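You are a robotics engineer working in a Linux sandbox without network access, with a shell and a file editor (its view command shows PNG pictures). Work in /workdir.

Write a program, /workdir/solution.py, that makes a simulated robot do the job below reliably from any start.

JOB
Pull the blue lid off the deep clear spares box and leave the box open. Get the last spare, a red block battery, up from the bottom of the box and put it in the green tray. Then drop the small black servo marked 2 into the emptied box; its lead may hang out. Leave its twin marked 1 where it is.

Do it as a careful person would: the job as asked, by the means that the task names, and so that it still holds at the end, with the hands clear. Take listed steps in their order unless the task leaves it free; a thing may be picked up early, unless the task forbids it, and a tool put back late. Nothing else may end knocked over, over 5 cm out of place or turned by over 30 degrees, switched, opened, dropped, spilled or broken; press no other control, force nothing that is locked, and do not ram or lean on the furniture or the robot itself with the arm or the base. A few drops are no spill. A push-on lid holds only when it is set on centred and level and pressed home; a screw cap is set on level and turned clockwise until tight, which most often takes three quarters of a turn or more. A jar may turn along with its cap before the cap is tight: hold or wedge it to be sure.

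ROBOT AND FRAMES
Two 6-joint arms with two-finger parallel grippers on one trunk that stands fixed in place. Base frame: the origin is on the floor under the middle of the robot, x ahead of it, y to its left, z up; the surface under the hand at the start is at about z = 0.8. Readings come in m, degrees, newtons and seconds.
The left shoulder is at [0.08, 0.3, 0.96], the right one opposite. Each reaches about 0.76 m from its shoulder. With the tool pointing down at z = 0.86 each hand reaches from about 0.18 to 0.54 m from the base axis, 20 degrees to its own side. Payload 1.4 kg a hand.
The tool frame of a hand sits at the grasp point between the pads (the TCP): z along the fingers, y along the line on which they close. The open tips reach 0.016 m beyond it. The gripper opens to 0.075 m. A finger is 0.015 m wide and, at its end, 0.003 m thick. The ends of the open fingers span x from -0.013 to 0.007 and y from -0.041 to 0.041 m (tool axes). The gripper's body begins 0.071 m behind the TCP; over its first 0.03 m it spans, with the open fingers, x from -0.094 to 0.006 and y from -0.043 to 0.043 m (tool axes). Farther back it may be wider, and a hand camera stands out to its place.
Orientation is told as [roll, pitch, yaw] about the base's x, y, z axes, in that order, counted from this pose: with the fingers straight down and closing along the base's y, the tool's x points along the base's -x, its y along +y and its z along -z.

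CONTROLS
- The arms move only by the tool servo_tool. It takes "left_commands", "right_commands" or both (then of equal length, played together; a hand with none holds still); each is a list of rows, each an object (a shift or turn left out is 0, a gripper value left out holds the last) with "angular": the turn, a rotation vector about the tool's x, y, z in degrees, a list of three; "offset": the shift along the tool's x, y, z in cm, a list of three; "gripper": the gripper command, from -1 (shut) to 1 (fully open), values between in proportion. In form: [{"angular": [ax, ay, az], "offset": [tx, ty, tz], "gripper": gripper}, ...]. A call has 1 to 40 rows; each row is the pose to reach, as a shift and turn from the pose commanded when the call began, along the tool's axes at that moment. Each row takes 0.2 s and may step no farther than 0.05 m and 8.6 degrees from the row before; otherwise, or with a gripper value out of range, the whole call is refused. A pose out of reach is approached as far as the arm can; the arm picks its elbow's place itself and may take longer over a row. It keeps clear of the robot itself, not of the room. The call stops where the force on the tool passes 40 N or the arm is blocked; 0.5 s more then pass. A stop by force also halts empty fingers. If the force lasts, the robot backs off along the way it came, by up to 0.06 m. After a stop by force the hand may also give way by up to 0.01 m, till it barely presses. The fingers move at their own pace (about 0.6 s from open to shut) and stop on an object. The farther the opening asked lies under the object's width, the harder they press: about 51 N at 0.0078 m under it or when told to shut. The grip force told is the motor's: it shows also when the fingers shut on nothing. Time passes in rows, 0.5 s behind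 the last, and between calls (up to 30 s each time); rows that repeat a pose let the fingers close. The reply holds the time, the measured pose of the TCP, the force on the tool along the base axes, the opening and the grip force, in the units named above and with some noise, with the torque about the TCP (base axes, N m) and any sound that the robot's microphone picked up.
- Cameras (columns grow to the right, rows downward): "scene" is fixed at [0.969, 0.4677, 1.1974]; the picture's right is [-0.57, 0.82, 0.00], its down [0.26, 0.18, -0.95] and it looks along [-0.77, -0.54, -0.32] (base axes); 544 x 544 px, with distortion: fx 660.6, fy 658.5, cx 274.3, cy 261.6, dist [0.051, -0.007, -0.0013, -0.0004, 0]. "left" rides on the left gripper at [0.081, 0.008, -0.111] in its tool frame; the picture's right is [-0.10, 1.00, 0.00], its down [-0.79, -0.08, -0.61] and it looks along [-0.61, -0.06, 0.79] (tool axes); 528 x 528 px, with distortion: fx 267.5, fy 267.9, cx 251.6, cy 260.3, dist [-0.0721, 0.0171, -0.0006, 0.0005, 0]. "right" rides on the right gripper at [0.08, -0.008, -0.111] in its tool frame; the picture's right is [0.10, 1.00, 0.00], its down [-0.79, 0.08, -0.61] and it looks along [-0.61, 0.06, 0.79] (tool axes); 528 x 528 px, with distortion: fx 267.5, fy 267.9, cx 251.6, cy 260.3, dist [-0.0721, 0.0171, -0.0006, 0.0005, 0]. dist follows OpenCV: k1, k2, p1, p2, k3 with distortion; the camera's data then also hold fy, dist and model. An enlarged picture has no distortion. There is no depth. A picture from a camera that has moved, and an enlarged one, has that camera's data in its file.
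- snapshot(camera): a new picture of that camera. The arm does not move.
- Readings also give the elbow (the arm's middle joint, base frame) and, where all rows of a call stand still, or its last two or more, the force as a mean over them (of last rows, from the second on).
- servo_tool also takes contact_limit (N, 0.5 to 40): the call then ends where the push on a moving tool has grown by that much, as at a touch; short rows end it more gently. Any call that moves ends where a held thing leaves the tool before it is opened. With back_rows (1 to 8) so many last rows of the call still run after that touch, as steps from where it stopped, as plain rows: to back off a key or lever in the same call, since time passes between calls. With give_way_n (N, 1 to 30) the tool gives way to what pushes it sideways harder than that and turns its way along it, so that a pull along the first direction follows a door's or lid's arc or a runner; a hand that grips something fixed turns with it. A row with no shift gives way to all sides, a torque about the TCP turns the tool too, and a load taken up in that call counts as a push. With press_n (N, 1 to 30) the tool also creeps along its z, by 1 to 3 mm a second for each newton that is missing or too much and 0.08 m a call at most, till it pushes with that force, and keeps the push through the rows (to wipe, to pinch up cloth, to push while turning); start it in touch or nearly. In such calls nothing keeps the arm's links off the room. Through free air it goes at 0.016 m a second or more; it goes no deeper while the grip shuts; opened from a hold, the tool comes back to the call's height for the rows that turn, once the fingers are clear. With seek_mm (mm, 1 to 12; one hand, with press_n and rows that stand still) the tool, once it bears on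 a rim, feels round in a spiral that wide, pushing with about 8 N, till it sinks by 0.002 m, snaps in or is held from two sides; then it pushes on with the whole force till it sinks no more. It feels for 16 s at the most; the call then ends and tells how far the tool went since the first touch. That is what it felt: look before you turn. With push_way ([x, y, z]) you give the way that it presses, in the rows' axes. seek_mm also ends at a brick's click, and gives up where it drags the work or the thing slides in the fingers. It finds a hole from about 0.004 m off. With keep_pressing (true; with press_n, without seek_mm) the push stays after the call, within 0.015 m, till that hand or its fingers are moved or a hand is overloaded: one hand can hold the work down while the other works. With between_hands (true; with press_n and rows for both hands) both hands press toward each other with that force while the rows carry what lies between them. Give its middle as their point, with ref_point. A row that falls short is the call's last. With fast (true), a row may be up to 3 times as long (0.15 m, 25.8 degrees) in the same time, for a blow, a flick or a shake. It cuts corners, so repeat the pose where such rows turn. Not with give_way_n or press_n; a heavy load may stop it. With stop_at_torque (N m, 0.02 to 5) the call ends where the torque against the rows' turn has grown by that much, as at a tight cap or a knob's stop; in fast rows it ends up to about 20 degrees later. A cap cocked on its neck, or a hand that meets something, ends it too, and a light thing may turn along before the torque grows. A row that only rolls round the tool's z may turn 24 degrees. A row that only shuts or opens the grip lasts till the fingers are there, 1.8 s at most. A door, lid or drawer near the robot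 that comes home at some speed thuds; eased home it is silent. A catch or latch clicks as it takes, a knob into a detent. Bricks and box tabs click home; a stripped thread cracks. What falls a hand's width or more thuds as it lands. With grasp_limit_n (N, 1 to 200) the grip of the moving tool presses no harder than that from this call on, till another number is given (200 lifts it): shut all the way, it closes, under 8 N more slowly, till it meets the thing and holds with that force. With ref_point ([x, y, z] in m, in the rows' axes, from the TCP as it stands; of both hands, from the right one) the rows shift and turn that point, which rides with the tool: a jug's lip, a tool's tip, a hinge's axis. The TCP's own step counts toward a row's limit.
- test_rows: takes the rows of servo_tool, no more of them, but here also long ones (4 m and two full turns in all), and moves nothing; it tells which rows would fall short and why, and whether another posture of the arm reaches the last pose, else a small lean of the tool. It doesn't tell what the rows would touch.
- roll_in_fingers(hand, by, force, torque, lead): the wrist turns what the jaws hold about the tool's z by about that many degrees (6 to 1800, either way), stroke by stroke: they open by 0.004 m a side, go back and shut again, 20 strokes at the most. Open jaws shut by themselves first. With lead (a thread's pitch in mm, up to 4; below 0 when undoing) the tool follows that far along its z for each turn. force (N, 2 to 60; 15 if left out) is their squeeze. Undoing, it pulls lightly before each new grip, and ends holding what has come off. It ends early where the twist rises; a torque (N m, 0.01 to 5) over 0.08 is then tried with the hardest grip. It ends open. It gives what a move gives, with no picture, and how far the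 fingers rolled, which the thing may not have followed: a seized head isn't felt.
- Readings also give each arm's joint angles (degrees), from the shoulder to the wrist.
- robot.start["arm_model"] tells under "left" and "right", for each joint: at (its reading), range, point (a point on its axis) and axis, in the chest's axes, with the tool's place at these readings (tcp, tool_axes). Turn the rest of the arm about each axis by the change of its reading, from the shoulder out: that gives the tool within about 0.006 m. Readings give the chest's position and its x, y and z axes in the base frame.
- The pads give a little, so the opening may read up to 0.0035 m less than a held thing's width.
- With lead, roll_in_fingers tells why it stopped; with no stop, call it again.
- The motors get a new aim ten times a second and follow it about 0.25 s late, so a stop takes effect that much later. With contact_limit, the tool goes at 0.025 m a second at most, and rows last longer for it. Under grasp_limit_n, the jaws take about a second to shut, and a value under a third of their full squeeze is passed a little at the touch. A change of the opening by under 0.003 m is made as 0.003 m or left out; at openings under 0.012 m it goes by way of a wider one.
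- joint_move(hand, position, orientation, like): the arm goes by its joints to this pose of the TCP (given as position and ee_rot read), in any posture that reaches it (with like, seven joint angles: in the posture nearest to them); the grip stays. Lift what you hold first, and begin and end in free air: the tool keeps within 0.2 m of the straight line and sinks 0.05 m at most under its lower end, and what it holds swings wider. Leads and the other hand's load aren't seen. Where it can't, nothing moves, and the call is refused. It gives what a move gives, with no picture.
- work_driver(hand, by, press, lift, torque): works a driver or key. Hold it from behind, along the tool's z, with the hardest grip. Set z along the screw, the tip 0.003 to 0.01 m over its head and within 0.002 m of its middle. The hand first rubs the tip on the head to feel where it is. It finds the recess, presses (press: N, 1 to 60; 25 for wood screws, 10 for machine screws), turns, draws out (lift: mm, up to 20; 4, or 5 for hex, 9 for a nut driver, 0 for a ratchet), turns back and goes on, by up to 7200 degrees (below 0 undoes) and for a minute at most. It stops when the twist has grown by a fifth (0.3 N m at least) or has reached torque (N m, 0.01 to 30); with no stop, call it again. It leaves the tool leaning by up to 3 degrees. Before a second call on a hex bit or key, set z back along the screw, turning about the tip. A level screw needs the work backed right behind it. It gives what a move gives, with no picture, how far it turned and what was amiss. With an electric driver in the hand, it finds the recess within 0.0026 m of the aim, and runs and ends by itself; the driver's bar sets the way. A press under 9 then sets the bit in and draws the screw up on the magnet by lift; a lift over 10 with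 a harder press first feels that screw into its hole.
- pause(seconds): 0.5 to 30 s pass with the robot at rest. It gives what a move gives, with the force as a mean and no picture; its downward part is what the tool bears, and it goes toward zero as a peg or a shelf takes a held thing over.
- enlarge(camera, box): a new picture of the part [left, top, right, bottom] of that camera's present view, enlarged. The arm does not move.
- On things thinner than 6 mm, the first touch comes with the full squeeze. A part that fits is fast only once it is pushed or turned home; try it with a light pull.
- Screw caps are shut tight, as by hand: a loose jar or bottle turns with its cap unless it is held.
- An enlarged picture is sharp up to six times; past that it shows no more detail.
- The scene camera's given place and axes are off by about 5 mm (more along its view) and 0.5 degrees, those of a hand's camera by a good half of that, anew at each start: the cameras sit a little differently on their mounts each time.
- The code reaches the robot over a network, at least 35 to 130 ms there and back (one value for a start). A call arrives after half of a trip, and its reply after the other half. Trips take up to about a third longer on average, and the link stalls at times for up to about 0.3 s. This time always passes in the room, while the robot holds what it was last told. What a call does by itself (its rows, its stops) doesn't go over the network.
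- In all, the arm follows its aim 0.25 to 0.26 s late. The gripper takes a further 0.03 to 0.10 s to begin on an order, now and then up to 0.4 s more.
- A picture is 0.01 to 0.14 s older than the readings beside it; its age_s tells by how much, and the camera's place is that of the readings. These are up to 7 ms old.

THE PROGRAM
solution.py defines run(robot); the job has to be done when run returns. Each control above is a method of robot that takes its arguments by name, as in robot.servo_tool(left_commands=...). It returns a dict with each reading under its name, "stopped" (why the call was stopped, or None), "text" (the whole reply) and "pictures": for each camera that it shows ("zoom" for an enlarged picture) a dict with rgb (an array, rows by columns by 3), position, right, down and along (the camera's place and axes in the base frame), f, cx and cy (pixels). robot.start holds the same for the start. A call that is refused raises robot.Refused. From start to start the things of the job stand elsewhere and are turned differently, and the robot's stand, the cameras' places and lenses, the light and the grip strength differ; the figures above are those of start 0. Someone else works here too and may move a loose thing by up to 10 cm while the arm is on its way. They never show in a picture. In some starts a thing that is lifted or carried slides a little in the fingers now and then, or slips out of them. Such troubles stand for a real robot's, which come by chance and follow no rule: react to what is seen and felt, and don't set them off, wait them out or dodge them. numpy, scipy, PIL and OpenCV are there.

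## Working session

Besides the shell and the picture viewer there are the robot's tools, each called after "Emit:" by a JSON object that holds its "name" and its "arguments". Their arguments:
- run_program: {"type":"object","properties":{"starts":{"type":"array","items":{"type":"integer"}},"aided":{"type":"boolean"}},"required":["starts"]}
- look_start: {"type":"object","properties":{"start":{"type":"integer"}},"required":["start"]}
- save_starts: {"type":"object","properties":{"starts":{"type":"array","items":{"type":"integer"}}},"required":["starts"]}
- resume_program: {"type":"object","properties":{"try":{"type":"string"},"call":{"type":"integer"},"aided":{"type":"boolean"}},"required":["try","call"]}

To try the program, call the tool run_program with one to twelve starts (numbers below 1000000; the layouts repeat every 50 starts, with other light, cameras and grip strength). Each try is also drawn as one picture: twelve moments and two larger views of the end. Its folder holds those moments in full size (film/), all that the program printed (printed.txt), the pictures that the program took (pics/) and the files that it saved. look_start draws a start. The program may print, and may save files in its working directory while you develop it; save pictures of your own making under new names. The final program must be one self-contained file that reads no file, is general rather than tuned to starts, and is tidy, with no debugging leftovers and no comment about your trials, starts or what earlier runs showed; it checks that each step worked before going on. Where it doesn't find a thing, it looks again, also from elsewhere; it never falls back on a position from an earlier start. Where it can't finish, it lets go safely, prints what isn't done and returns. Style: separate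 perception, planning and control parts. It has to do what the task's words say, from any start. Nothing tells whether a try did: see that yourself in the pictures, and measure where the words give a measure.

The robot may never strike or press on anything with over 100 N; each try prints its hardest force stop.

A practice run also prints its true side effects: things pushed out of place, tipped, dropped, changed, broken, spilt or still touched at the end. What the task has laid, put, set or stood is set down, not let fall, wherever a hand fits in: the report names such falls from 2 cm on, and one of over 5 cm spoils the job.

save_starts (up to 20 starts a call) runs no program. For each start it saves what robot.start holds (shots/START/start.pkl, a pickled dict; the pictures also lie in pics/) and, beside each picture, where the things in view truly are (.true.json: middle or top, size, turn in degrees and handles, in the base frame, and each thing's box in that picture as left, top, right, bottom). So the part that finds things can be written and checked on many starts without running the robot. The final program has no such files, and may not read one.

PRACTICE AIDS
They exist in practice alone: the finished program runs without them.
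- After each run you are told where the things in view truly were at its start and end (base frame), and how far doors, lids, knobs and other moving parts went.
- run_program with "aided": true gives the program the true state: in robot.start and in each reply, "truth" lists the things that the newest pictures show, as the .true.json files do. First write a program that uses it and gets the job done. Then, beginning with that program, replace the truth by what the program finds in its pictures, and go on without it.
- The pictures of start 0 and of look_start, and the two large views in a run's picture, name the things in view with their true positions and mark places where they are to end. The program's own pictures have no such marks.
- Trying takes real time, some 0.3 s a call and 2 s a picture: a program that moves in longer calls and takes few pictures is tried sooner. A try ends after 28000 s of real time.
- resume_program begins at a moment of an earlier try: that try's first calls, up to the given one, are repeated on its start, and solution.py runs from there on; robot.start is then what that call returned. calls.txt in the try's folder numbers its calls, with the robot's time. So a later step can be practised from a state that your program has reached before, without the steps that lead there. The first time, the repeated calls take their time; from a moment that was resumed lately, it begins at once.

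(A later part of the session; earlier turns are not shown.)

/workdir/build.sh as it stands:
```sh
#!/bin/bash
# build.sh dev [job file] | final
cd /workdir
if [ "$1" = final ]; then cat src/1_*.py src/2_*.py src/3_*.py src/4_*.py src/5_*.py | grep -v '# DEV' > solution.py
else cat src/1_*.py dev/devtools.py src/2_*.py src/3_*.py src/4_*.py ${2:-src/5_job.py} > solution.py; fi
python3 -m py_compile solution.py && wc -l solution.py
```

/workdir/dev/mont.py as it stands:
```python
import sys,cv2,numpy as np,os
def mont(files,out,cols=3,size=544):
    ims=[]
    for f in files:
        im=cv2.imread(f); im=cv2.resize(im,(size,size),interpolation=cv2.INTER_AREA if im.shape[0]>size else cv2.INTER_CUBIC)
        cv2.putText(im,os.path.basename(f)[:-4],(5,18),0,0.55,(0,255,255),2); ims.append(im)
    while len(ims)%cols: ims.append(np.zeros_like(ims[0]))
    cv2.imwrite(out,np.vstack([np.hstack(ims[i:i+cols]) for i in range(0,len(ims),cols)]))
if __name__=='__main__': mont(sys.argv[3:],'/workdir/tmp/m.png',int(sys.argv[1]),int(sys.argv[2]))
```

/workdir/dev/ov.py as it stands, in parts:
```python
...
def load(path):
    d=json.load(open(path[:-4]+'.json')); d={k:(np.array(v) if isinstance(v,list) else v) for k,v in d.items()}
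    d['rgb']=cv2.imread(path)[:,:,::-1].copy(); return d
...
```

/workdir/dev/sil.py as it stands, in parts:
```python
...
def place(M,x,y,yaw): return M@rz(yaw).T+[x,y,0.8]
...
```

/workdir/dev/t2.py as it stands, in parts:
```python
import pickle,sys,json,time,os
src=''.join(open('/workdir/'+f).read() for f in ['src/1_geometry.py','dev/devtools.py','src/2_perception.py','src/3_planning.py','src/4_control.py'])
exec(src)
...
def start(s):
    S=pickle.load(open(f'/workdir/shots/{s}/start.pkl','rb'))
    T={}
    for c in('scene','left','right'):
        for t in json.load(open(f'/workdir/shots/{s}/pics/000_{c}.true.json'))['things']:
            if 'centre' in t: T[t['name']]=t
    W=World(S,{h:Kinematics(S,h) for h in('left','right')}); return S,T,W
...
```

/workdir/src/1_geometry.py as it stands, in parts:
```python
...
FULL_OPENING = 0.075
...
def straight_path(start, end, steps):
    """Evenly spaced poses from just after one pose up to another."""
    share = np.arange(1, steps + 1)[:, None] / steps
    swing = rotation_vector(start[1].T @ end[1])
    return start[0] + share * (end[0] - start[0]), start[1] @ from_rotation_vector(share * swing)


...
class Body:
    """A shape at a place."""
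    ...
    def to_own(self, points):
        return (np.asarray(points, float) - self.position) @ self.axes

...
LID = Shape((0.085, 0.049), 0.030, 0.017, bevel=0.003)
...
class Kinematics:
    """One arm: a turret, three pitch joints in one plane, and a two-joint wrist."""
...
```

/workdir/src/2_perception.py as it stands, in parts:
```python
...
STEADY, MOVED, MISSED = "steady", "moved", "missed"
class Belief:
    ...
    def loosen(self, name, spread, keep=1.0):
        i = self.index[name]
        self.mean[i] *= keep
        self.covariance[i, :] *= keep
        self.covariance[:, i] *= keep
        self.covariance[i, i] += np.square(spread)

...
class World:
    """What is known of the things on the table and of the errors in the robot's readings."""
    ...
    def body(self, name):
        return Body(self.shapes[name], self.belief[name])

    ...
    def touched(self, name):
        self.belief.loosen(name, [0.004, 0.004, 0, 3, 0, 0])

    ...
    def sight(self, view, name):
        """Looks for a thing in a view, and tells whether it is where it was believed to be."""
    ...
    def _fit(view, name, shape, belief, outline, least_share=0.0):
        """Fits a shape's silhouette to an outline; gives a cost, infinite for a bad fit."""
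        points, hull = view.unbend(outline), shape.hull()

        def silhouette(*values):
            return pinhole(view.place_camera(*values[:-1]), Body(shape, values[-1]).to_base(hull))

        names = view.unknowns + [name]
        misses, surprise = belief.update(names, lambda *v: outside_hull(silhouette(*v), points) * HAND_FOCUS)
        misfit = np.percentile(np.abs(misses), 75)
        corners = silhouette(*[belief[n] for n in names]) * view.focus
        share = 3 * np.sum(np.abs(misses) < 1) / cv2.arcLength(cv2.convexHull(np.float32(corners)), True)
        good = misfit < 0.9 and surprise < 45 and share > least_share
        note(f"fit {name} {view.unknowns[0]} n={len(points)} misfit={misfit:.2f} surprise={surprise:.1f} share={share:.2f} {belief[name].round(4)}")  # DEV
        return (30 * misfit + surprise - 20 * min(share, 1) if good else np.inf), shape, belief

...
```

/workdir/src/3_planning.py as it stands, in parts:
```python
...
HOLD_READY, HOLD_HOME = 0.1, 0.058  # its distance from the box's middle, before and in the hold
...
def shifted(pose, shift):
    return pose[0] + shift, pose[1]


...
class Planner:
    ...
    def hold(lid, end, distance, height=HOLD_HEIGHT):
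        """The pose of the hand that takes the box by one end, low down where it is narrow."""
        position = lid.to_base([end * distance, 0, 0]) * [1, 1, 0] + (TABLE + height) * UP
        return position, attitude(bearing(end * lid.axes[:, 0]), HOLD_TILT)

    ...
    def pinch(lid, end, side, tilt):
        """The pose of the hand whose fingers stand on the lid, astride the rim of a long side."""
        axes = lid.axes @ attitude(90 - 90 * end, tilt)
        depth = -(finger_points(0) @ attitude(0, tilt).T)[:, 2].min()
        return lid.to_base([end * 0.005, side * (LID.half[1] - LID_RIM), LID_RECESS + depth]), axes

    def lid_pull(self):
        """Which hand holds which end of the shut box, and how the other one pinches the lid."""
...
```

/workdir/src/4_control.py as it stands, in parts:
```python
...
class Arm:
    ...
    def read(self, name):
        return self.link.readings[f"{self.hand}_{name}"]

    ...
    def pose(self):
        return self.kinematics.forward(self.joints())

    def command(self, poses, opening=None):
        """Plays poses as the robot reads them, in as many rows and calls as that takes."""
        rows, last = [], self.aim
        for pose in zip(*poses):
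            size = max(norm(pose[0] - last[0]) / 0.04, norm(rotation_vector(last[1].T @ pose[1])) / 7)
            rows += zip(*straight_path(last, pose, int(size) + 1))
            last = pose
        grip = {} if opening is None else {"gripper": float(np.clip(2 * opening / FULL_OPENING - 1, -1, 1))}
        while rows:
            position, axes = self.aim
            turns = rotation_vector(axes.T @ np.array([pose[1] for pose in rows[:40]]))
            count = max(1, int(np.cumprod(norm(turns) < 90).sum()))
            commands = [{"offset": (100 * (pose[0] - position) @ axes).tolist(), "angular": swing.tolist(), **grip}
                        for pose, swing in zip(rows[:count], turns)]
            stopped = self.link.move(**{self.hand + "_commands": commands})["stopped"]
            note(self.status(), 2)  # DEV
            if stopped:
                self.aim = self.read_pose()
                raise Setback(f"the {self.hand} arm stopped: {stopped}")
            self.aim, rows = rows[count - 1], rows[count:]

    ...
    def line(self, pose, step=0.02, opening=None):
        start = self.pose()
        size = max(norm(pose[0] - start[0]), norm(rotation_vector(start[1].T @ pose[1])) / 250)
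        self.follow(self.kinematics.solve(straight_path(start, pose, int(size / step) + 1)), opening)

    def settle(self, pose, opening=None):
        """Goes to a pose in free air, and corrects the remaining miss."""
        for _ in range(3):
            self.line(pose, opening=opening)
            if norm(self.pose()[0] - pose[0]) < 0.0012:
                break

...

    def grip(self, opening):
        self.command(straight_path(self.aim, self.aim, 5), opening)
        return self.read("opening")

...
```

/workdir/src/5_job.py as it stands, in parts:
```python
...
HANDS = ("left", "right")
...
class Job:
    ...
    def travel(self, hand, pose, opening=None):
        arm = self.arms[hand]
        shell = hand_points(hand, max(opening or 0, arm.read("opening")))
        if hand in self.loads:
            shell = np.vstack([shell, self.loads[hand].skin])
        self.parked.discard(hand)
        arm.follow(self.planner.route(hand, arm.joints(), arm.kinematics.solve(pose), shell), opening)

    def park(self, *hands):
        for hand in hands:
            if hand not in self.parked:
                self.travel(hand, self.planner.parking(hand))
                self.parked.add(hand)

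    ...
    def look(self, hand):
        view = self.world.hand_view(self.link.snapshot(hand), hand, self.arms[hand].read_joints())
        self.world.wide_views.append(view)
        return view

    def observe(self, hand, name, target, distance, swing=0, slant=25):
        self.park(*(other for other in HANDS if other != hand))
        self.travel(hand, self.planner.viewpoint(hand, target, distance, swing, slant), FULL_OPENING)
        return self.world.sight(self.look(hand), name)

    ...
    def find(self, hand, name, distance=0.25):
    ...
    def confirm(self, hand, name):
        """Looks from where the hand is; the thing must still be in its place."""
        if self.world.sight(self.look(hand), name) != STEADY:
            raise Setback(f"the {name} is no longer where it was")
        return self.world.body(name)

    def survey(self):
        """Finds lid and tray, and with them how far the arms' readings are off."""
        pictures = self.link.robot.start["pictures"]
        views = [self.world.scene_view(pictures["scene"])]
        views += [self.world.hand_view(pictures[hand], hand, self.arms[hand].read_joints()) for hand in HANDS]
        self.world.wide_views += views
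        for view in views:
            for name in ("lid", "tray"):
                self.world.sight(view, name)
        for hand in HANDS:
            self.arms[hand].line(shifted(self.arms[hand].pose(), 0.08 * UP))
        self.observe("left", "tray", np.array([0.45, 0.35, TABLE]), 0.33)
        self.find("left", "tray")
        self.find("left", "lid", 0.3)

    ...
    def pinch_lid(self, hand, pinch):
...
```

View /workdir/runs/020_start1/film.png

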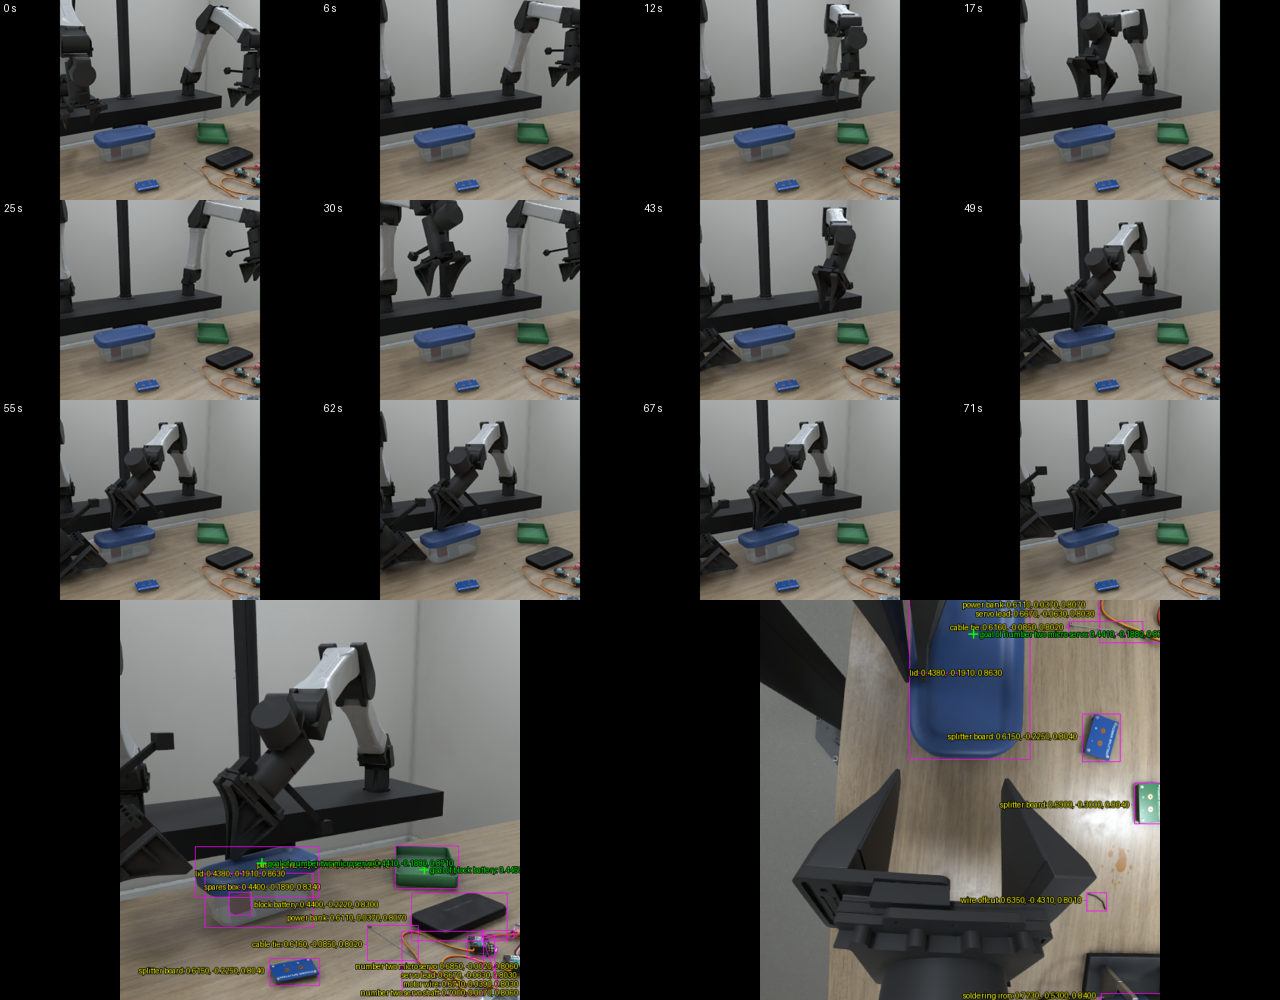

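```bash
cd /workdir; cat > dev/devtools.py <<'EOF'


# DEV TOOLS
import pickle
np.set_printoptions(precision=4, suppress=True, linewidth=200)
LOG = []
def note(text, level=1):
    LOG.append(text)
    with open("log.txt", "a") as f: f.write(text + "\n")
class Recorder:
    def __init__(self, robot):
        self.robot, self.start, self.Refused, self.count = robot, robot.start, robot.Refused, 0
        self.save("start", {}, robot.start)
    def save(self, name, args, reply):
        r = dict(reply); r["pictures"] = {c: {k: v for k, v in p.items() if k != "rgb"} for c, p in (reply.get("pictures") or {}).items()}
        with open("replies.pkl", "ab") as f: pickle.dump((name, args if name != "servo_tool" else None, r), f)
        if reply.get("pictures") and name != "start": note(f"picture {self.count:03d} {list(reply['pictures'])}")
    def __getattr__(self, name):
        def call(**args):
            reply = getattr(self.robot, name)(**args); self.count += 1; self.save(name, args, reply); return reply
        return call
EOF
cat > dev/lib.py <<'EOF'
import pickle,sys,json,time,os,glob
exec(''.join(open('/workdir/'+f).read() for f in ['src/1_geometry.py','dev/devtools.py','src/2_perception.py','src/3_planning.py','src/4_control.py','src/5_job.py']))
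VERBOSE=[False]
def note(t,level=1):
    LOG.append(t)
    if VERBOSE[0]: print(t)
def replies(run):
    out=[]
    with open(f'/workdir/runs/{run}/replies.pkl','rb') as f:
        while True:
            try: name,args,r=pickle.load(f)
            except EOFError: break
            for c,p in r['pictures'].items(): p['rgb']=cv2.imread(f'/workdir/runs/{run}/pics/{len(out):03d}_{c}.png')[:,:,::-1].copy()
            out.append((name,args,r))
    return out
class Replay:
    class Refused(Exception): pass
    def __init__(s,run): s.R=replies(run); s.start=s.R[0][2]; s.i=0
    def __getattr__(s,name):
        def call(**a):
            s.i+=1
            if s.i>=len(s.R) or s.R[s.i][0]!=name: raise EOFError(f'replay diverged at {s.i}')
            return s.R[s.i][2]
        return call
def start(s):
    S=pickle.load(open(f'/workdir/shots/{s}/start.pkl','rb')); T={}
    for c in('scene','left','right'):
        for t in json.load(open(f'/workdir/shots/{s}/pics/000_{c}.true.json'))['things']:
            if 'centre' in t: T[t['name']]=t
    return S,T,World(S,{h:Kinematics(S,h) for h in('left','right')})
def save(path,ims,cols=3):
    ims=[np.clip(i,0,255).astype(np.uint8) for i in ims]; ims=[np.dstack([i]*3) if i.ndim==2 else i for i in ims]
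    while len(ims)%cols: ims.append(np.zeros_like(ims[0]))
    cv2.imwrite(path,np.vstack([np.hstack(ims[i:i+cols]) for i in range(0,len(ims),cols)])[:,:,::-1])
EOF
cat > dev/t3.py <<'EOF'
exec(open('/workdir/dev/lib.py').read())
import importlib.util
g={}; exec(open('/workdir/dev/base.py').read()+open('/workdir/dev/sil.py').read(),g)
for s in (0,1,3,8):
    S,T,W=start(s)
    for h in HANDS: print(s,h,(W.seats[h][0]*1000).round(1),((g['mount_nom'](h)[0]+g['calib_mount'](S['pictures'][h],h)[0])*1000).round(1))
EOF
python3 dev/t3.py; ls runs/020_start1/pics/*.png | xargs -n1 basename | tr '\n' ' '; ls runs/020_start8/pics/*.png | xargs -n1 basename | tr '\n' ' '; python3 dev/mont.py 3 528 runs/020_start1/pics/0{2,3}*.png runs/020_start3/pics/031*.png
```

```text
0 left [  76.5   10.  -112.7] [  76.5   10.  -112.7]
0 right [  81.1   -3.4 -109.7] [  81.1   -3.4 -109.7]
1 left [  79.5    9.9 -113.3] [  79.5    9.9 -113.3]
1 right [  79.6   -8.7 -107.5] [  79.6   -8.7 -107.5]
3 left [  79.1    5.7 -108.2] [  79.1    5.7 -108.2]
3 right [  78.5   -7.  -108.1] [  78.5   -6.9 -108.2]
8 left [  85.8    7.1 -116.4] [  85.8    7.1 -116.4]
8 right [  81.8   -9.7 -108.2] [  81.8   -9.7 -108.2]
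000_left.png 000_right.png 000_scene.png 006_left.png 009_left.png 011_left.png 014_left.png 016_left.png 021_right.png 026_right.png 028_right.png 032_left.png 038_right.png 000_left.png 000_right.png 000_scene.png 006_left.png 009_left.png 011_left.png 014_left.png 016_left.png 019_left.png 024_right.png 028_right.png 033_right.png 037_left.png 044_right.png 093_right.png 095_right.png 099_left.png 102_left.png 104_left.png 105_zoom.png 107_left.png 108_zoom.png [ WARN:0@0.040] global loadsave.cpp:275 findDecoder imread_('runs/020_start3/pics/031*.png'): can't open/read file: check file path/integrity
Traceback (most recent call last):
  File "/workdir/dev/mont.py", line 9, in <module>
    if __name__=='__main__': mont(sys.argv[3:],'/workdir/tmp/m.png',int(sys.argv[1]),int(sys.argv[2]))
                             ~~~~^^^^^^^^^^^^^^^^^^^^^^^^^^^^^^^^^^^^^^^^^^^^^^^^^^^^^^^^^^^^^^^^^^^^^
  File "/workdir/dev/mont.py", line 5, in mont
    im=cv2.imread(f); im=cv2.resize(im,(size,size),interpolation=cv2.INTER_AREA if im.shape[0]>size else cv2.INTER_CUBIC)
                                                                                   ^^^^^^^^
AttributeError: 'NoneType' object has no attribute 'shape'
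```

View /workdir/tmp/m.png

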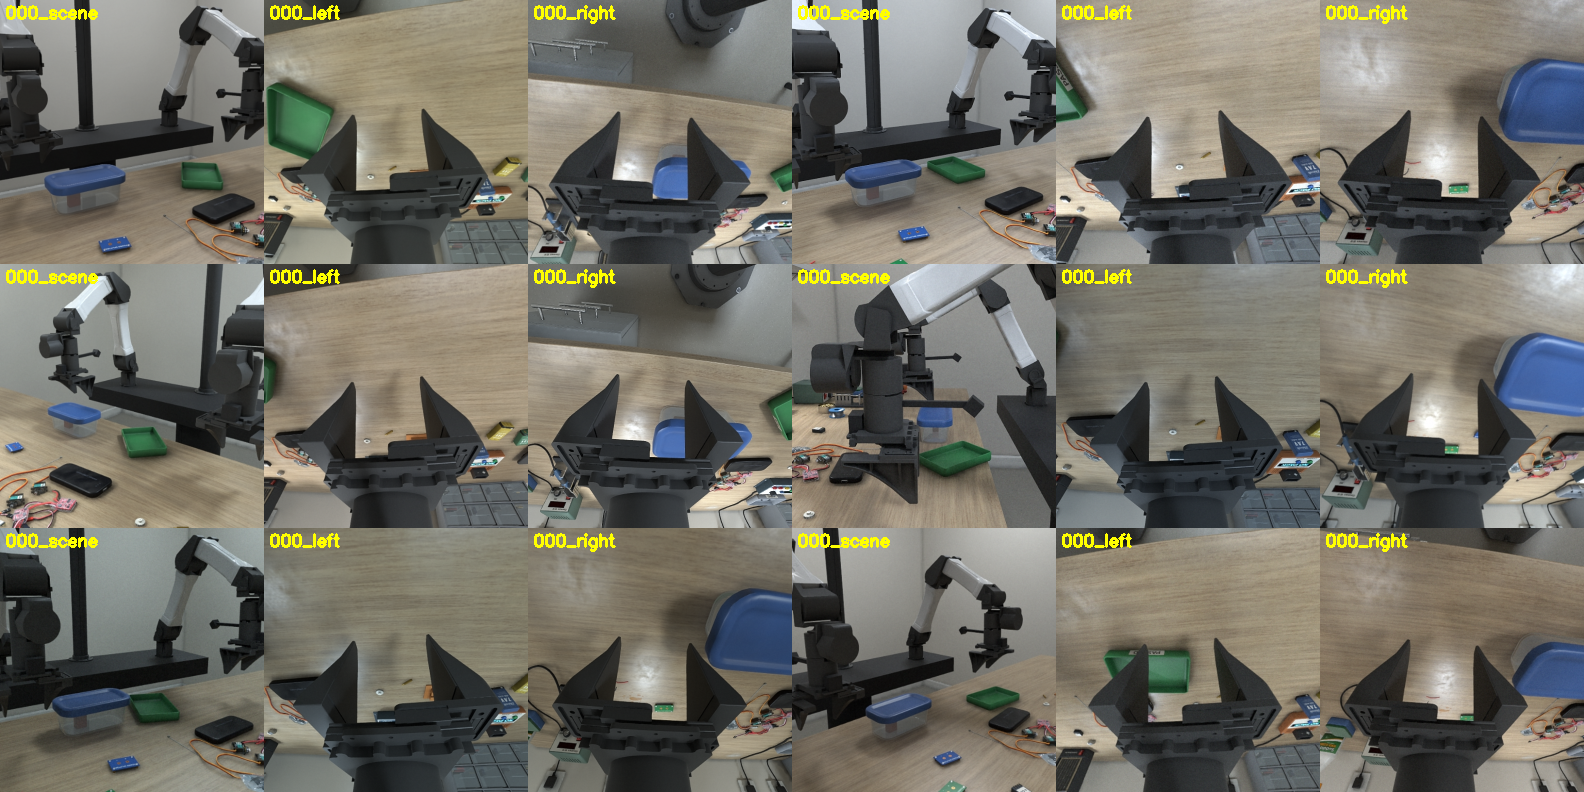

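```bash
cd /workdir; P=runs/020_start8/pics; python3 dev/mont.py 3 500 runs/020_start1/pics/038*.png $P/093_right.png $P/095_right.png $P/099_left.png $P/102_left.png $P/108_zoom.png
```

```text
(no output)
```

View /workdir/tmp/m.png

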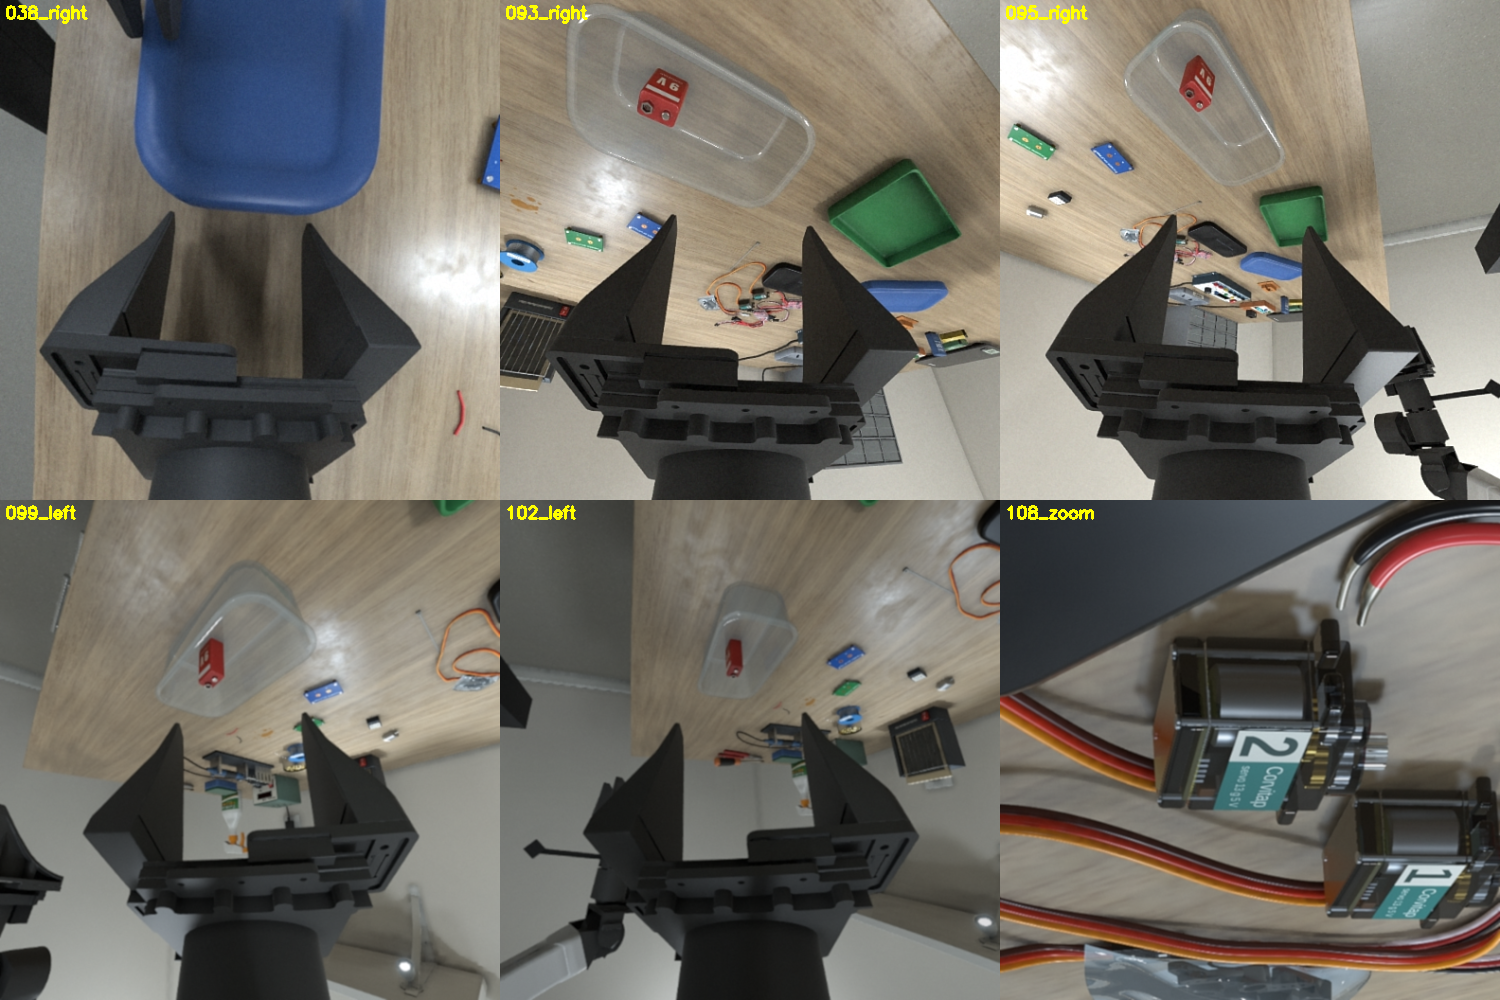

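```bash
cd /workdir; python3 - <<'EOF'
s=open('src/2_perception.py').read()
s=s.replace("np.percentile(np.abs(misses), 75)","np.percentile(np.abs(misses), 60)").replace("good = misfit < 0.9","good = misfit < 0.75")
s=s.replace("[0.004, 0.004, 0, 3, 0, 0]","[0.004, 0.004, 0.001, 3, 1, 1]")
open('src/2_perception.py','w').write(s)
s=open('src/4_control.py').read()
s=s.replace("def command(self, poses, opening=None):","def command(self, poses, opening=None, **options):").replace('''_commands": commands})''','''_commands": commands}, **options)''')
s=s.replace('''    def grip(self, opening):
        self.command(straight_path(self.aim, self.aim, 5), opening)''','''    def grip(self, opening, force=200):
        self.command(straight_path(self.aim, self.aim, 6), opening, grasp_limit_n=force)''')
open('src/4_control.py','w').write(s)
EOF
cat > dev/j2.py <<'EOF'

def run(robot):
    job=Job(Recorder(robot)); W=job.world; P=job.planner; R=job.arms['right']; L=job.arms['left']
    job.survey()
    job.observe("left", "lid", job.find("left", "lid").middle, 0.25, -30, 50)
    lid = job.find("right", "lid")
    holder, puller, end, side, tilt = P.lid_pull(); print(holder,end,side,tilt)
    job.park(puller)
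    job.travel(holder, P.hold(lid, end, HOLD_READY + 0.01, 0.13), FULL_OPENING)
    R.settle(P.hold(job.confirm(holder, "lid"), end, HOLD_READY, 0.03)); lid = job.confirm(holder, "lid")
    job.pinch_lid(puller, lambda body: P.pinch(body, end, side, tilt)); print('pinch z',L.pose()[0][2]-P.pinch(W.body('lid'),end,side,tilt)[0][2])
    for z,depth,lat,force in [(.013,.054,0,20),(.013,.054,0,200),(.018,.058,0,20),(.018,.058,0,200),(.013,.054,.003,20),(.013,.054,.003,200),(.013,.054,-.003,20),(.013,.054,-.003,200),(.022,.054,0,20),(.022,.054,0,200),(.013,.066,0,20),(.013,.066,0,200)]:
        W.touched('lid'); res=W.sight(job.look('right'),'lid'); lid=W.body('lid'); pl=lid.place.copy(); pl[4:]=0; lid=Body(LID,pl)
        H=lambda d,h: shifted(P.hold(lid,end,d,h),np.array([lat,0,0]))
        try:
            R.settle(H(.088,.02)); R.line(H(.082,z),.003)
            for d in (.074,.066,.06,.054):
                if d>=depth-.003: R.line(H(max(d,depth),z),.003)
            a=lid.to_own(R.pose()[0]); F=R.read('force'); l0=L.pose()[0]
            op=R.grip(0,force); op2=R.grip(0,force); b=lid.to_own(R.pose()[0]); l1=L.pose()[0]
            print(f"z{z} d{depth} lat{lat} f{force} {res[:2]} {W.belief['lid'][2:].round(3)} at {(a*1000+[0,0,51]).round(1)} F{F} -> {op} {op2} {R.read('gripper_force')} moved {((b-a)*1000).round(0)} left {((l1-l0)*1000).round(0)}")
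            R.grip(FULL_OPENING); R.line(H(.088,.02),.004); R.settle(P.hold(lid,end,HOLD_READY,.03))
        except Setback as e: print(e)
EOF
cat src/5_job.py dev/j2.py > tmp/job.py; ./build.sh dev tmp/job.py
```

```text
1117 solution.py
```

Emit:
{"name": "run_program", "arguments": {"starts": [1,3,8], "aided": true}}

```text
start 1: the program ran to its end; ended at 328 s after 200 calls; force stops 0; side effects: tub was pushed out of place; tub/cap is still touched; picture: runs/021_start1/film.png
truly, at the start (base frame, m): spares box middle [0.43, -0.2, 0.83], turned -90.0 degrees; block battery middle [0.43, -0.23, 0.828], turned -90.0 degrees; passed parts tray top [0.445, 0.119, 0.803], turned 142.0 degrees; number two micro servo middle [0.685, -0.002, 0.806], turned -39.0 degrees; lid middle [0.43, -0.2, 0.859], turned -90.0 degrees; passed parts tray middle [0.445, 0.119, 0.811], turned 142.0 degrees; brass standoff middle [0.597, 0.283, 0.802], turned -50.0 degrees; servo holder middle [0.635, 0.36, 0.808], turned -90.0 degrees; small nylon gear middle [0.63, 0.22, 0.804], turned -90.0 degrees; battery pack middle [0.635, 0.5, 0.829], turned -80.0 degrees; splitter board middle [0.615, -0.225, 0.804], turned -102.0 degrees; battery pack middle [0.608, 0.558, 0.807], turned -104.0 degrees; power bank middle [0.611, 0.037, 0.807], turned -84.0 degrees; big speed controller middle [0.685, 0.079, 0.805], turned -63.0 degrees; sweep button middle [0.766, 0.315, 0.83], slid to -0.0 (shut 0.0, open 0.002); cable tie middle [0.616, -0.085, 0.802], turned 91.0 degrees
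truly, at the end (base frame, m): spares box middle [0.455, -0.161, 0.846], turned -84.0 degrees; block battery middle [0.455, -0.216, 0.831], turned -82.0 degrees; passed parts tray top [0.445, 0.119, 0.803], turned 142.0 degrees; number two micro servo middle [0.685, -0.002, 0.806], turned -39.0 degrees; lid middle [0.454, -0.168, 0.874], turned -84.0 degrees; splitter board middle [0.615, -0.225, 0.804], turned -102.0 degrees; wire offcut middle [0.6, -0.411, 0.801], turned -80.0 degrees; cable tie middle [0.616, -0.085, 0.802], turned 91.0 degrees; splitter board middle [0.69, -0.3, 0.804], turned -82.0 degrees; wire offcut middle [0.635, -0.431, 0.801], turned -30.0 degrees; servo lead middle [0.667, -0.063, 0.803]; power bank middle [0.611, 0.037, 0.807], turned -84.0 degrees; passed parts tray middle [0.445, 0.119, 0.811], turned 142.0 degrees; solder reel middle [0.767, -0.389, 0.812], turned -100.0 degrees; servo lead middle [0.734, -0.042, 0.804]; soldering iron middle [0.723, -0.53, 0.84], turned -90.0 degrees
truly, parts that move: sweep button slides from 0 (shut) to 2 (open) mm: -0 at the start, -0 to -0 on the way, -0 at the end; number two servo shaft turns from -90 (shut) to 90 (open) degrees: 20 at the start, 20 to 20 on the way, 20 at the end
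right -1.0 1.0 48.0
pinch z 0.003699256665423478
z0.013 d0.054 lat0 f20 st [ 0.851 88.959  0.377 -0.15 ] at [-66.7  -3.7  17.3] F[1.6, -8.2, 6.3] -> 0.0429 0.0352 11.3 moved [-2. -2. -0.] left [4. 9. 0.]
the right arm stopped: stopped in row 1 (right hand): the held thing left the tool; the commanded pose is now the measured one
z0.018 d0.058 lat0 f20 st [ 0.853 93.517 -2.92  -1.651] at [-77.3  -4.3  13.4] F[2.8, -7.6, -0.8] -> 0.0 0.0 45.0 moved [ 1.  0. -0.] left [0. 0. 0.]
z0.018 d0.058 lat0 f200 st [ 0.852 93.242 -2.876 -1.678] at [-61.4   2.7  13.7] F[-4.5, 0.0, 2.4] -> 0.0 0.0 45.0 moved [-4. -3. -0.] left [6. 7. 4.]
z0.013 d0.054 lat0.003 f20 st [ 0.856 92.863 -7.106 -2.627] at [-58.6  -3.6   8. ] F[-3.7, -2.8, 4.9] -> 0.0518 0.0481 15.6 moved [-3.  1. -1.] left [1. 2. 1.]
z0.013 d0.054 lat0.003 f200 st [ 0.858 93.23  -9.937 -2.798] at [-57.1  -2.8   5.3] F[-2.8, -4.1, 5.8] -> 0.0 0.0 40.3 moved [-4.  2. -1.] left [9. 7. 4.]
z0.013 d0.054 lat-0.003 f20 st [  0.861  93.332 -13.996  -2.858] at [-55.7   3.6   1.1] F[-5.5, -0.8, 3.8] -> 0.0529 0.0455 15.6 moved [-4.  0. -1.] left [-3.  2.  1.]
z0.013 d0.054 lat-0.003 f200 st [  0.862  92.965 -14.782  -2.658] at [-55.9   3.7   1.3] F[-5.7, -0.1, 3.2] -> 0.0 0.0 44.0 moved [-6. -1. -1.] left [5. 7. 0.]
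z0.022 d0.054 lat0 f20 st [  0.862  94.005 -14.949  -2.874] at [-53.1   3.2   3.6] F[-4.0, 1.0, 0.8] -> 0.0385 0.0359 15.4 moved [-11.  -1.  -3.] left [-1.  3.  1.]
z0.022 d0.054 lat0 f200 st [  0.861  93.81  -13.631  -2.815] at [-55.3   3.7   5.7] F[-3.7, -1.3, 0.5] -> 0.0 0.0 42.9 moved [-8. -1. -3.] left [ 7.  8. -1.]
the right arm stopped: stopped in row 3 (right hand): the held thing left the tool; the commanded pose is now the measured one
z0.013 d0.066 lat0 f200 st [  0.861  95.5   -12.694  -2.8  ] at [-75.4  -4.4   2.4] F[1.4, -4.3, -1.6] -> 0.0 0.0 15.1 moved [ 0. -0. -0.] left [0. 0. 0.]

start 3: the program ran to its end; ended at 317 s after 196 calls; force stops 0; side effects: none; picture: runs/021_start3/film.png
truly, at the start (base frame, m): spares box middle [0.38, -0.15, 0.83], turned -90.0 degrees; block battery middle [0.38, -0.18, 0.828], turned -90.0 degrees; passed parts tray top [0.336, 0.088, 0.803], turned -179.0 degrees; number two micro servo middle [0.635, 0.048, 0.806], turned -39.0 degrees; lid middle [0.38, -0.15, 0.859], turned -90.0 degrees; brass standoff middle [0.547, 0.333, 0.802], turned -50.0 degrees; wire offcut middle [0.55, -0.361, 0.801], turned -80.0 degrees; small nylon gear middle [0.58, 0.27, 0.804], turned -90.0 degrees; wire offcut middle [0.585, -0.381, 0.801], turned -30.0 degrees; splitter board middle [0.565, -0.175, 0.804], turned -102.0 degrees; servo holder middle [0.585, 0.41, 0.808], turned -90.0 degrees; passed parts tray middle [0.336, 0.088, 0.811], turned -179.0 degrees; splitter board middle [0.64, -0.25, 0.804], turned -82.0 degrees; power bank middle [0.561, 0.087, 0.807], turned -84.0 degrees; big speed controller middle [0.635, 0.129, 0.805], turned -63.0 degrees; battery pack middle [0.585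, 0.55, 0.829], turned -80.0 degrees
truly, at the end (base frame, m): spares box middle [0.463, -0.063, 0.83], turned -83.0 degrees; block battery middle [0.477, -0.115, 0.828], turned -90.0 degrees; number two micro servo middle [0.635, 0.048, 0.806], turned -39.0 degrees; lid middle [0.463, -0.063, 0.859], turned -83.0 degrees; splitter board middle [0.565, -0.175, 0.804], turned -102.0 degrees; cable tie middle [0.566, -0.035, 0.802], turned 91.0 degrees; splitter board middle [0.64, -0.25, 0.804], turned -82.0 degrees; servo lead middle [0.617, -0.013, 0.803]; wire offcut middle [0.55, -0.361, 0.801], turned -80.0 degrees; power bank middle [0.561, 0.087, 0.807], turned -84.0 degrees; passed parts tray middle [0.336, 0.088, 0.811], turned -179.0 degrees; servo lead middle [0.684, 0.008, 0.804]; number two servo plug middle [0.704, -0.014, 0.801], turned -28.0 degrees; motor wire middle [0.621, 0.089, 0.803]; single servo horn middle [0.718, -0.013, 0.804], turned 172.0 degrees; motor wire middle [0.627, 0.091, 0.804]
truly, parts that move: sweep button slides from 0 (shut) to 2 (open) mm: -0 at the start, -0 to -0 on the way, -0 at the end
right -1.0 -1.0 48.0
pinch z 0.004146560454230563
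z0.013 d0.054 lat0 f20 st [ 0.852 89.077  0.529  2.386] at [-66.2  -3.8  15.2] F[0.9, -11.3, 7.2] -> 0.0518 0.0452 12.9 moved [ 2.  0. -0.] left [6. 8. 0.]
z0.013 d0.054 lat0 f200 st [ 0.852 85.982  0.116  2.896] at [-68.9  -4.6  15.1] F[-0.7, -12.5, 9.0] -> 0.0 0.0 35.4 moved [ 3. -1. -0.] left [11.  9.  3.]
z0.018 d0.058 lat0 f20 st [ 0.854 86.82  -2.594  3.985] at [-63.6   0.7  14.9] F[2.0, -5.3, 0.0] -> 0.0449 0.0393 17.2 moved [-6. -1. -1.] left [5. 5. 0.]
z0.018 d0.058 lat0 f200 st [ 0.853 86.267 -1.975  3.625] at [-63.9   0.5  14.5] F[2.9, -4.7, -2.0] -> 0.0 0.0 38.8 moved [-4. -1. -0.] left [4. 4. 1.]
the right arm stopped: stopped in row 1 (left hand): the held thing left the tool; the commanded pose is now the measured one
z0.013 d0.054 lat0.003 f20 mi [ 0.853 86.267 -1.975  3.625] at [-62.   -7.1  13.2] F[1.2, -8.8, 5.8] -> 0.0 0.0 0.7 moved [11.  4.  0.] left [-0.  0. -0.]
z0.013 d0.054 lat0.003 f200 st [ 0.853 90.178 -1.597  2.175] at [-70.4  -8.5  14.3] F[2.4, -11.8, 5.5] -> 0.0 0.0 39.4 moved [ 5. -2.  0.] left [ 1.  4. -1.]
z0.013 d0.054 lat-0.003 f20 st [ 0.852 82.523 -1.321  1.385] at [-74.4  -5.4  15.6] F[-7.3, -15.2, 4.4] -> 0.0 0.0 0.7 moved [ 7. -3. -0.] left [ 3.  5. -0.]
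z0.013 d0.054 lat-0.003 f200 st [ 0.852 86.077 -0.542  3.273] at [-78.2  -4.7  14.5] F[-4.8, -17.0, 2.6] -> 0.0 0.0 38.9 moved [ 4. -4.  0.] left [ 2.  4. -1.]
z0.022 d0.054 lat0 f20 st [ 0.853 96.558 -0.329  3.575] at [-77.1  -1.2  17.2] F[-2.4, -12.9, -4.6] -> 0.0 0.0 13.0 moved [ 1. -1.  0.] left [0. 1. 0.]
z0.022 d0.054 lat0 f200 st [ 0.852 93.57  -0.58   3.482] at [-78.1  -3.6  19.8] F[-3.7, -13.2, -3.0] -> 0.0 0.0 39.1 moved [ 0. -0. -0.] left [-0.  0. -0.]
z0.013 d0.066 lat0 f20 st [ 0.853 96.604 -0.439  3.335] at [-81.9   0.1  17.5] F[-4.8, -11.3, -2.2] -> 0.0 0.0 4.0 moved [-0. -2. -0.] left [ 0.  1. -0.]
z0.013 d0.066 lat0 f200 st [ 0.852 94.94  -0.461  3.374] at [-80.5   1.6  16.5] F[-0.5, -12.0, -0.7] -> 0.0 0.0 38.5 moved [ 0.  0. -1.] left [ 1.  2. -1.]

start 8: the program ran to its end; ended at 288 s after 189 calls; force stops 0; side effects: tub/cap is still touched; picture: runs/021_start8/film.png
truly, at the start (base frame, m): spares box middle [0.48, -0.1, 0.83], turned -90.0 degrees; block battery middle [0.48, -0.13, 0.828], turned -90.0 degrees; passed parts tray top [0.486, 0.127, 0.803], turned -99.0 degrees; number two micro servo middle [0.735, 0.098, 0.806], turned -39.0 degrees; passed parts tray middle [0.486, 0.127, 0.811], turned -99.0 degrees; lid middle [0.48, -0.1, 0.859], turned -90.0 degrees; wire offcut middle [0.65, -0.311, 0.801], turned -80.0 degrees; brass standoff middle [0.647, 0.383, 0.802], turned -50.0 degrees; small nylon gear middle [0.68, 0.32, 0.804], turned -90.0 degrees; wire offcut middle [0.685, -0.331, 0.801], turned -30.0 degrees; power bank middle [0.661, 0.137, 0.807], turned -84.0 degrees; splitter board middle [0.665, -0.125, 0.804], turned -102.0 degrees; splitter board middle [0.74, -0.2, 0.804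], turned -82.0 degrees; big speed controller middle [0.735, 0.179, 0.805], turned -63.0 degrees; motor wire middle [0.721, 0.139, 0.803]; motor wire middle [0.727, 0.141, 0.804]
truly, at the end (base frame, m): spares box middle [0.502, -0.059, 0.831], turned -82.0 degrees; block battery middle [0.499, -0.092, 0.828], turned -83.0 degrees; passed parts tray top [0.486, 0.127, 0.803], turned -99.0 degrees; number two micro servo middle [0.735, 0.098, 0.806], turned -39.0 degrees; lid middle [0.502, -0.059, 0.86], turned -82.0 degrees; splitter board middle [0.665, -0.125, 0.804], turned -102.0 degrees; wire offcut middle [0.65, -0.311, 0.801], turned -80.0 degrees; passed parts tray middle [0.486, 0.127, 0.811], turned -99.0 degrees; cable tie middle [0.666, 0.015, 0.802], turned 91.0 degrees; splitter board middle [0.74, -0.2, 0.804], turned -82.0 degrees; wire offcut middle [0.685, -0.331, 0.801], turned -30.0 degrees; servo lead middle [0.717, 0.037, 0.803]; power bank middle [0.661, 0.137, 0.807], turned -84.0 degrees; radio receiver middle [0.83, -0.115, 0.805], turned -102.0 degrees; solder reel middle [0.817, -0.289, 0.812], turned -100.0 degrees; motor wire middle [0.721, 0.139, 0.803]
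right -1.0 1.0 48.0
pinch z 0.0032145369253573364
the right arm stopped: stopped in row 6 (right hand): the held thing left the tool; the commanded pose is now the measured one
z0.013 d0.054 lat0 f200 st [ 0.851 93.658 -0.451 -0.856] at [-74.4 -12.9  15.5] F[4.3, -8.5, 3.2] -> 0.0 0.0 28.8 moved [1. 1. 0.] left [-0.  0.  0.]
z0.018 d0.058 lat0 f20 st [ 0.852 93.166 -1.052 -0.571] at [-60.2   0.   16.8] F[4.8, -1.4, -1.8] -> 0.0739 0.0739 16.4 moved [ 0. -0. -0.] left [ 0.  0. -0.]
z0.018 d0.058 lat0 f200 mi [ 0.852 93.166 -1.052 -0.571] at [-64.    0.7  16.7] F[-0.5, -4.4, 0.8] -> 0.0734 0.0734 55.0 moved [ 0. -0. -0.] left [ 0.  0. -0.]
the right arm stopped: stopped in row 1 (right hand): the held thing left the tool; the commanded pose is now the measured one
z0.013 d0.054 lat0.003 f200 st [ 0.852 95.933 -1.253 -1.145] at [-76.7 -13.1  14.3] F[4.5, -7.6, 3.0] -> 0.0 0.0 4.3 moved [ 1.  0. -0.] left [0. 1. 0.]
z0.013 d0.054 lat-0.003 f20 st [ 0.852 95.648 -1.475 -0.445] at [-61.6   0.1  14.6] F[-0.9, -3.6, 3.3] -> 0.0712 0.071 16.4 moved [ 1. -1.  0.] left [ 2.  1. -0.]
z0.013 d0.054 lat-0.003 f200 st [ 0.852 96.223 -1.023 -0.071] at [-59.8   0.7  15.2] F[1.5, -4.4, 4.4] -> 0.0733 0.0733 57.0 moved [ 0. -0.  0.] left [ 0.  0. -0.]
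z0.022 d0.054 lat0 f20 st [ 0.851 95.57  -0.45   0.139] at [-59.5  -0.2  20.7] F[4.9, -2.0, -1.3] -> 0.0743 0.0743 16.4 moved [0. 0. 0.] left [ 0.  0. -0.]
z0.022 d0.054 lat0 f200 st [ 0.853 94.266  2.447  0.003] at [-56.    0.1  18.3] F[5.9, -0.9, -2.4] -> 0.0738 0.0738 56.3 moved [ 0. -0. -0.] left [ 0.  0. -0.]
the right arm stopped: stopped in row 1 (right hand): the held thing left the tool; the commanded pose is now the measured one
z0.013 d0.066 lat0 f200 st [ 0.852 96.503 -0.774 -0.17 ] at [-82.1  -8.1  15.1] F[-0.8, -5.3, 4.0] -> 0.0 0.0 12.9 moved [ 1.  0. -0.] left [-0.  1.  0.]
```

```bash
cd /workdir; sed -i 's/\[0.004, 0.004, 0.001, 3, 1, 1\]/[0.004, 0.004, 0, 3, 0, 0]/' src/2_perception.py
cat > dev/j2.py <<'EOF'

def run(robot):
    job=Job(Recorder(robot)); W=job.world; P=job.planner; R=job.arms['right']; L=job.arms['left']
    job.survey()
    lid = job.find("right", "lid")
    holder, puller, end, side, tilt = P.lid_pull()
    job.travel(holder, P.hold(lid, end, HOLD_READY + 0.01, 0.13), FULL_OPENING)
    R.settle(P.hold(job.confirm(holder, "lid"), end, HOLD_READY, 0.03)); home = job.confirm(holder, "lid")
    def see():
        W.belief.loosen('lid',[.008,.008,0,4,0,0]); r=W.sight(job.look('right'),'lid'); lid=W.body('lid')
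        a=lid.to_own(R.pose()[0])*[end,1,1]*1000+[0,0,51]
        return lid,f"{'' if r==STEADY else r}({a[0]:.1f} {a[1]:.1f} {a[2]:.1f})"
    for lat,force in [(0,200),(.002,200),(-.002,200),(0,15),(.004,15),(-.004,15)]:
        H=lambda d,h=.0185: shifted(P.hold(lid,end,d,h),lid.axes[:,1]*lat)
        try:
            lid,s=see(); R.line(H(.088),.004); R.line(H(.08),.003); lid,s=see(); out=f'lat{lat} f{force} '+s; l0=lid
            for d in (.074,.068,.063,.057): R.line(H(d),.003); a=lid.to_own(R.pose()[0]); out+=f' {a[1]*1000:.1f}'
            lid,s=see(); out+=' '+s+f' pushed {(l0.to_own(lid.position)[:2]*1000).round(1)} {lid.yaw-l0.yaw:.1f}'
            op=R.grip(0,force); op2=R.grip(0); lid,s=see(); out+=f' -> {op} {op2} '+s
            if op2>.06: R.line(shifted(R.pose(),(home.position-lid.position)*[1,1,0]),.003); lid,s=see(); out+=' back '+s
            l0=lid; R.grip(FULL_OPENING); lat=0; R.line(H(.088),.004); lid,s=see(); out+=f' drag {(l0.to_own(lid.position)[:2]*1000).round(1)} {lid.yaw-l0.yaw:.1f}'
            print(out)
        except Setback as e: print(out,e); R.grip(FULL_OPENING); lid,s=see(); R.line(H(.09),.004)
EOF
cat src/5_job.py dev/j2.py > tmp/job.py; ./build.sh dev tmp/job.py
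```

```text
1117 solution.py
```

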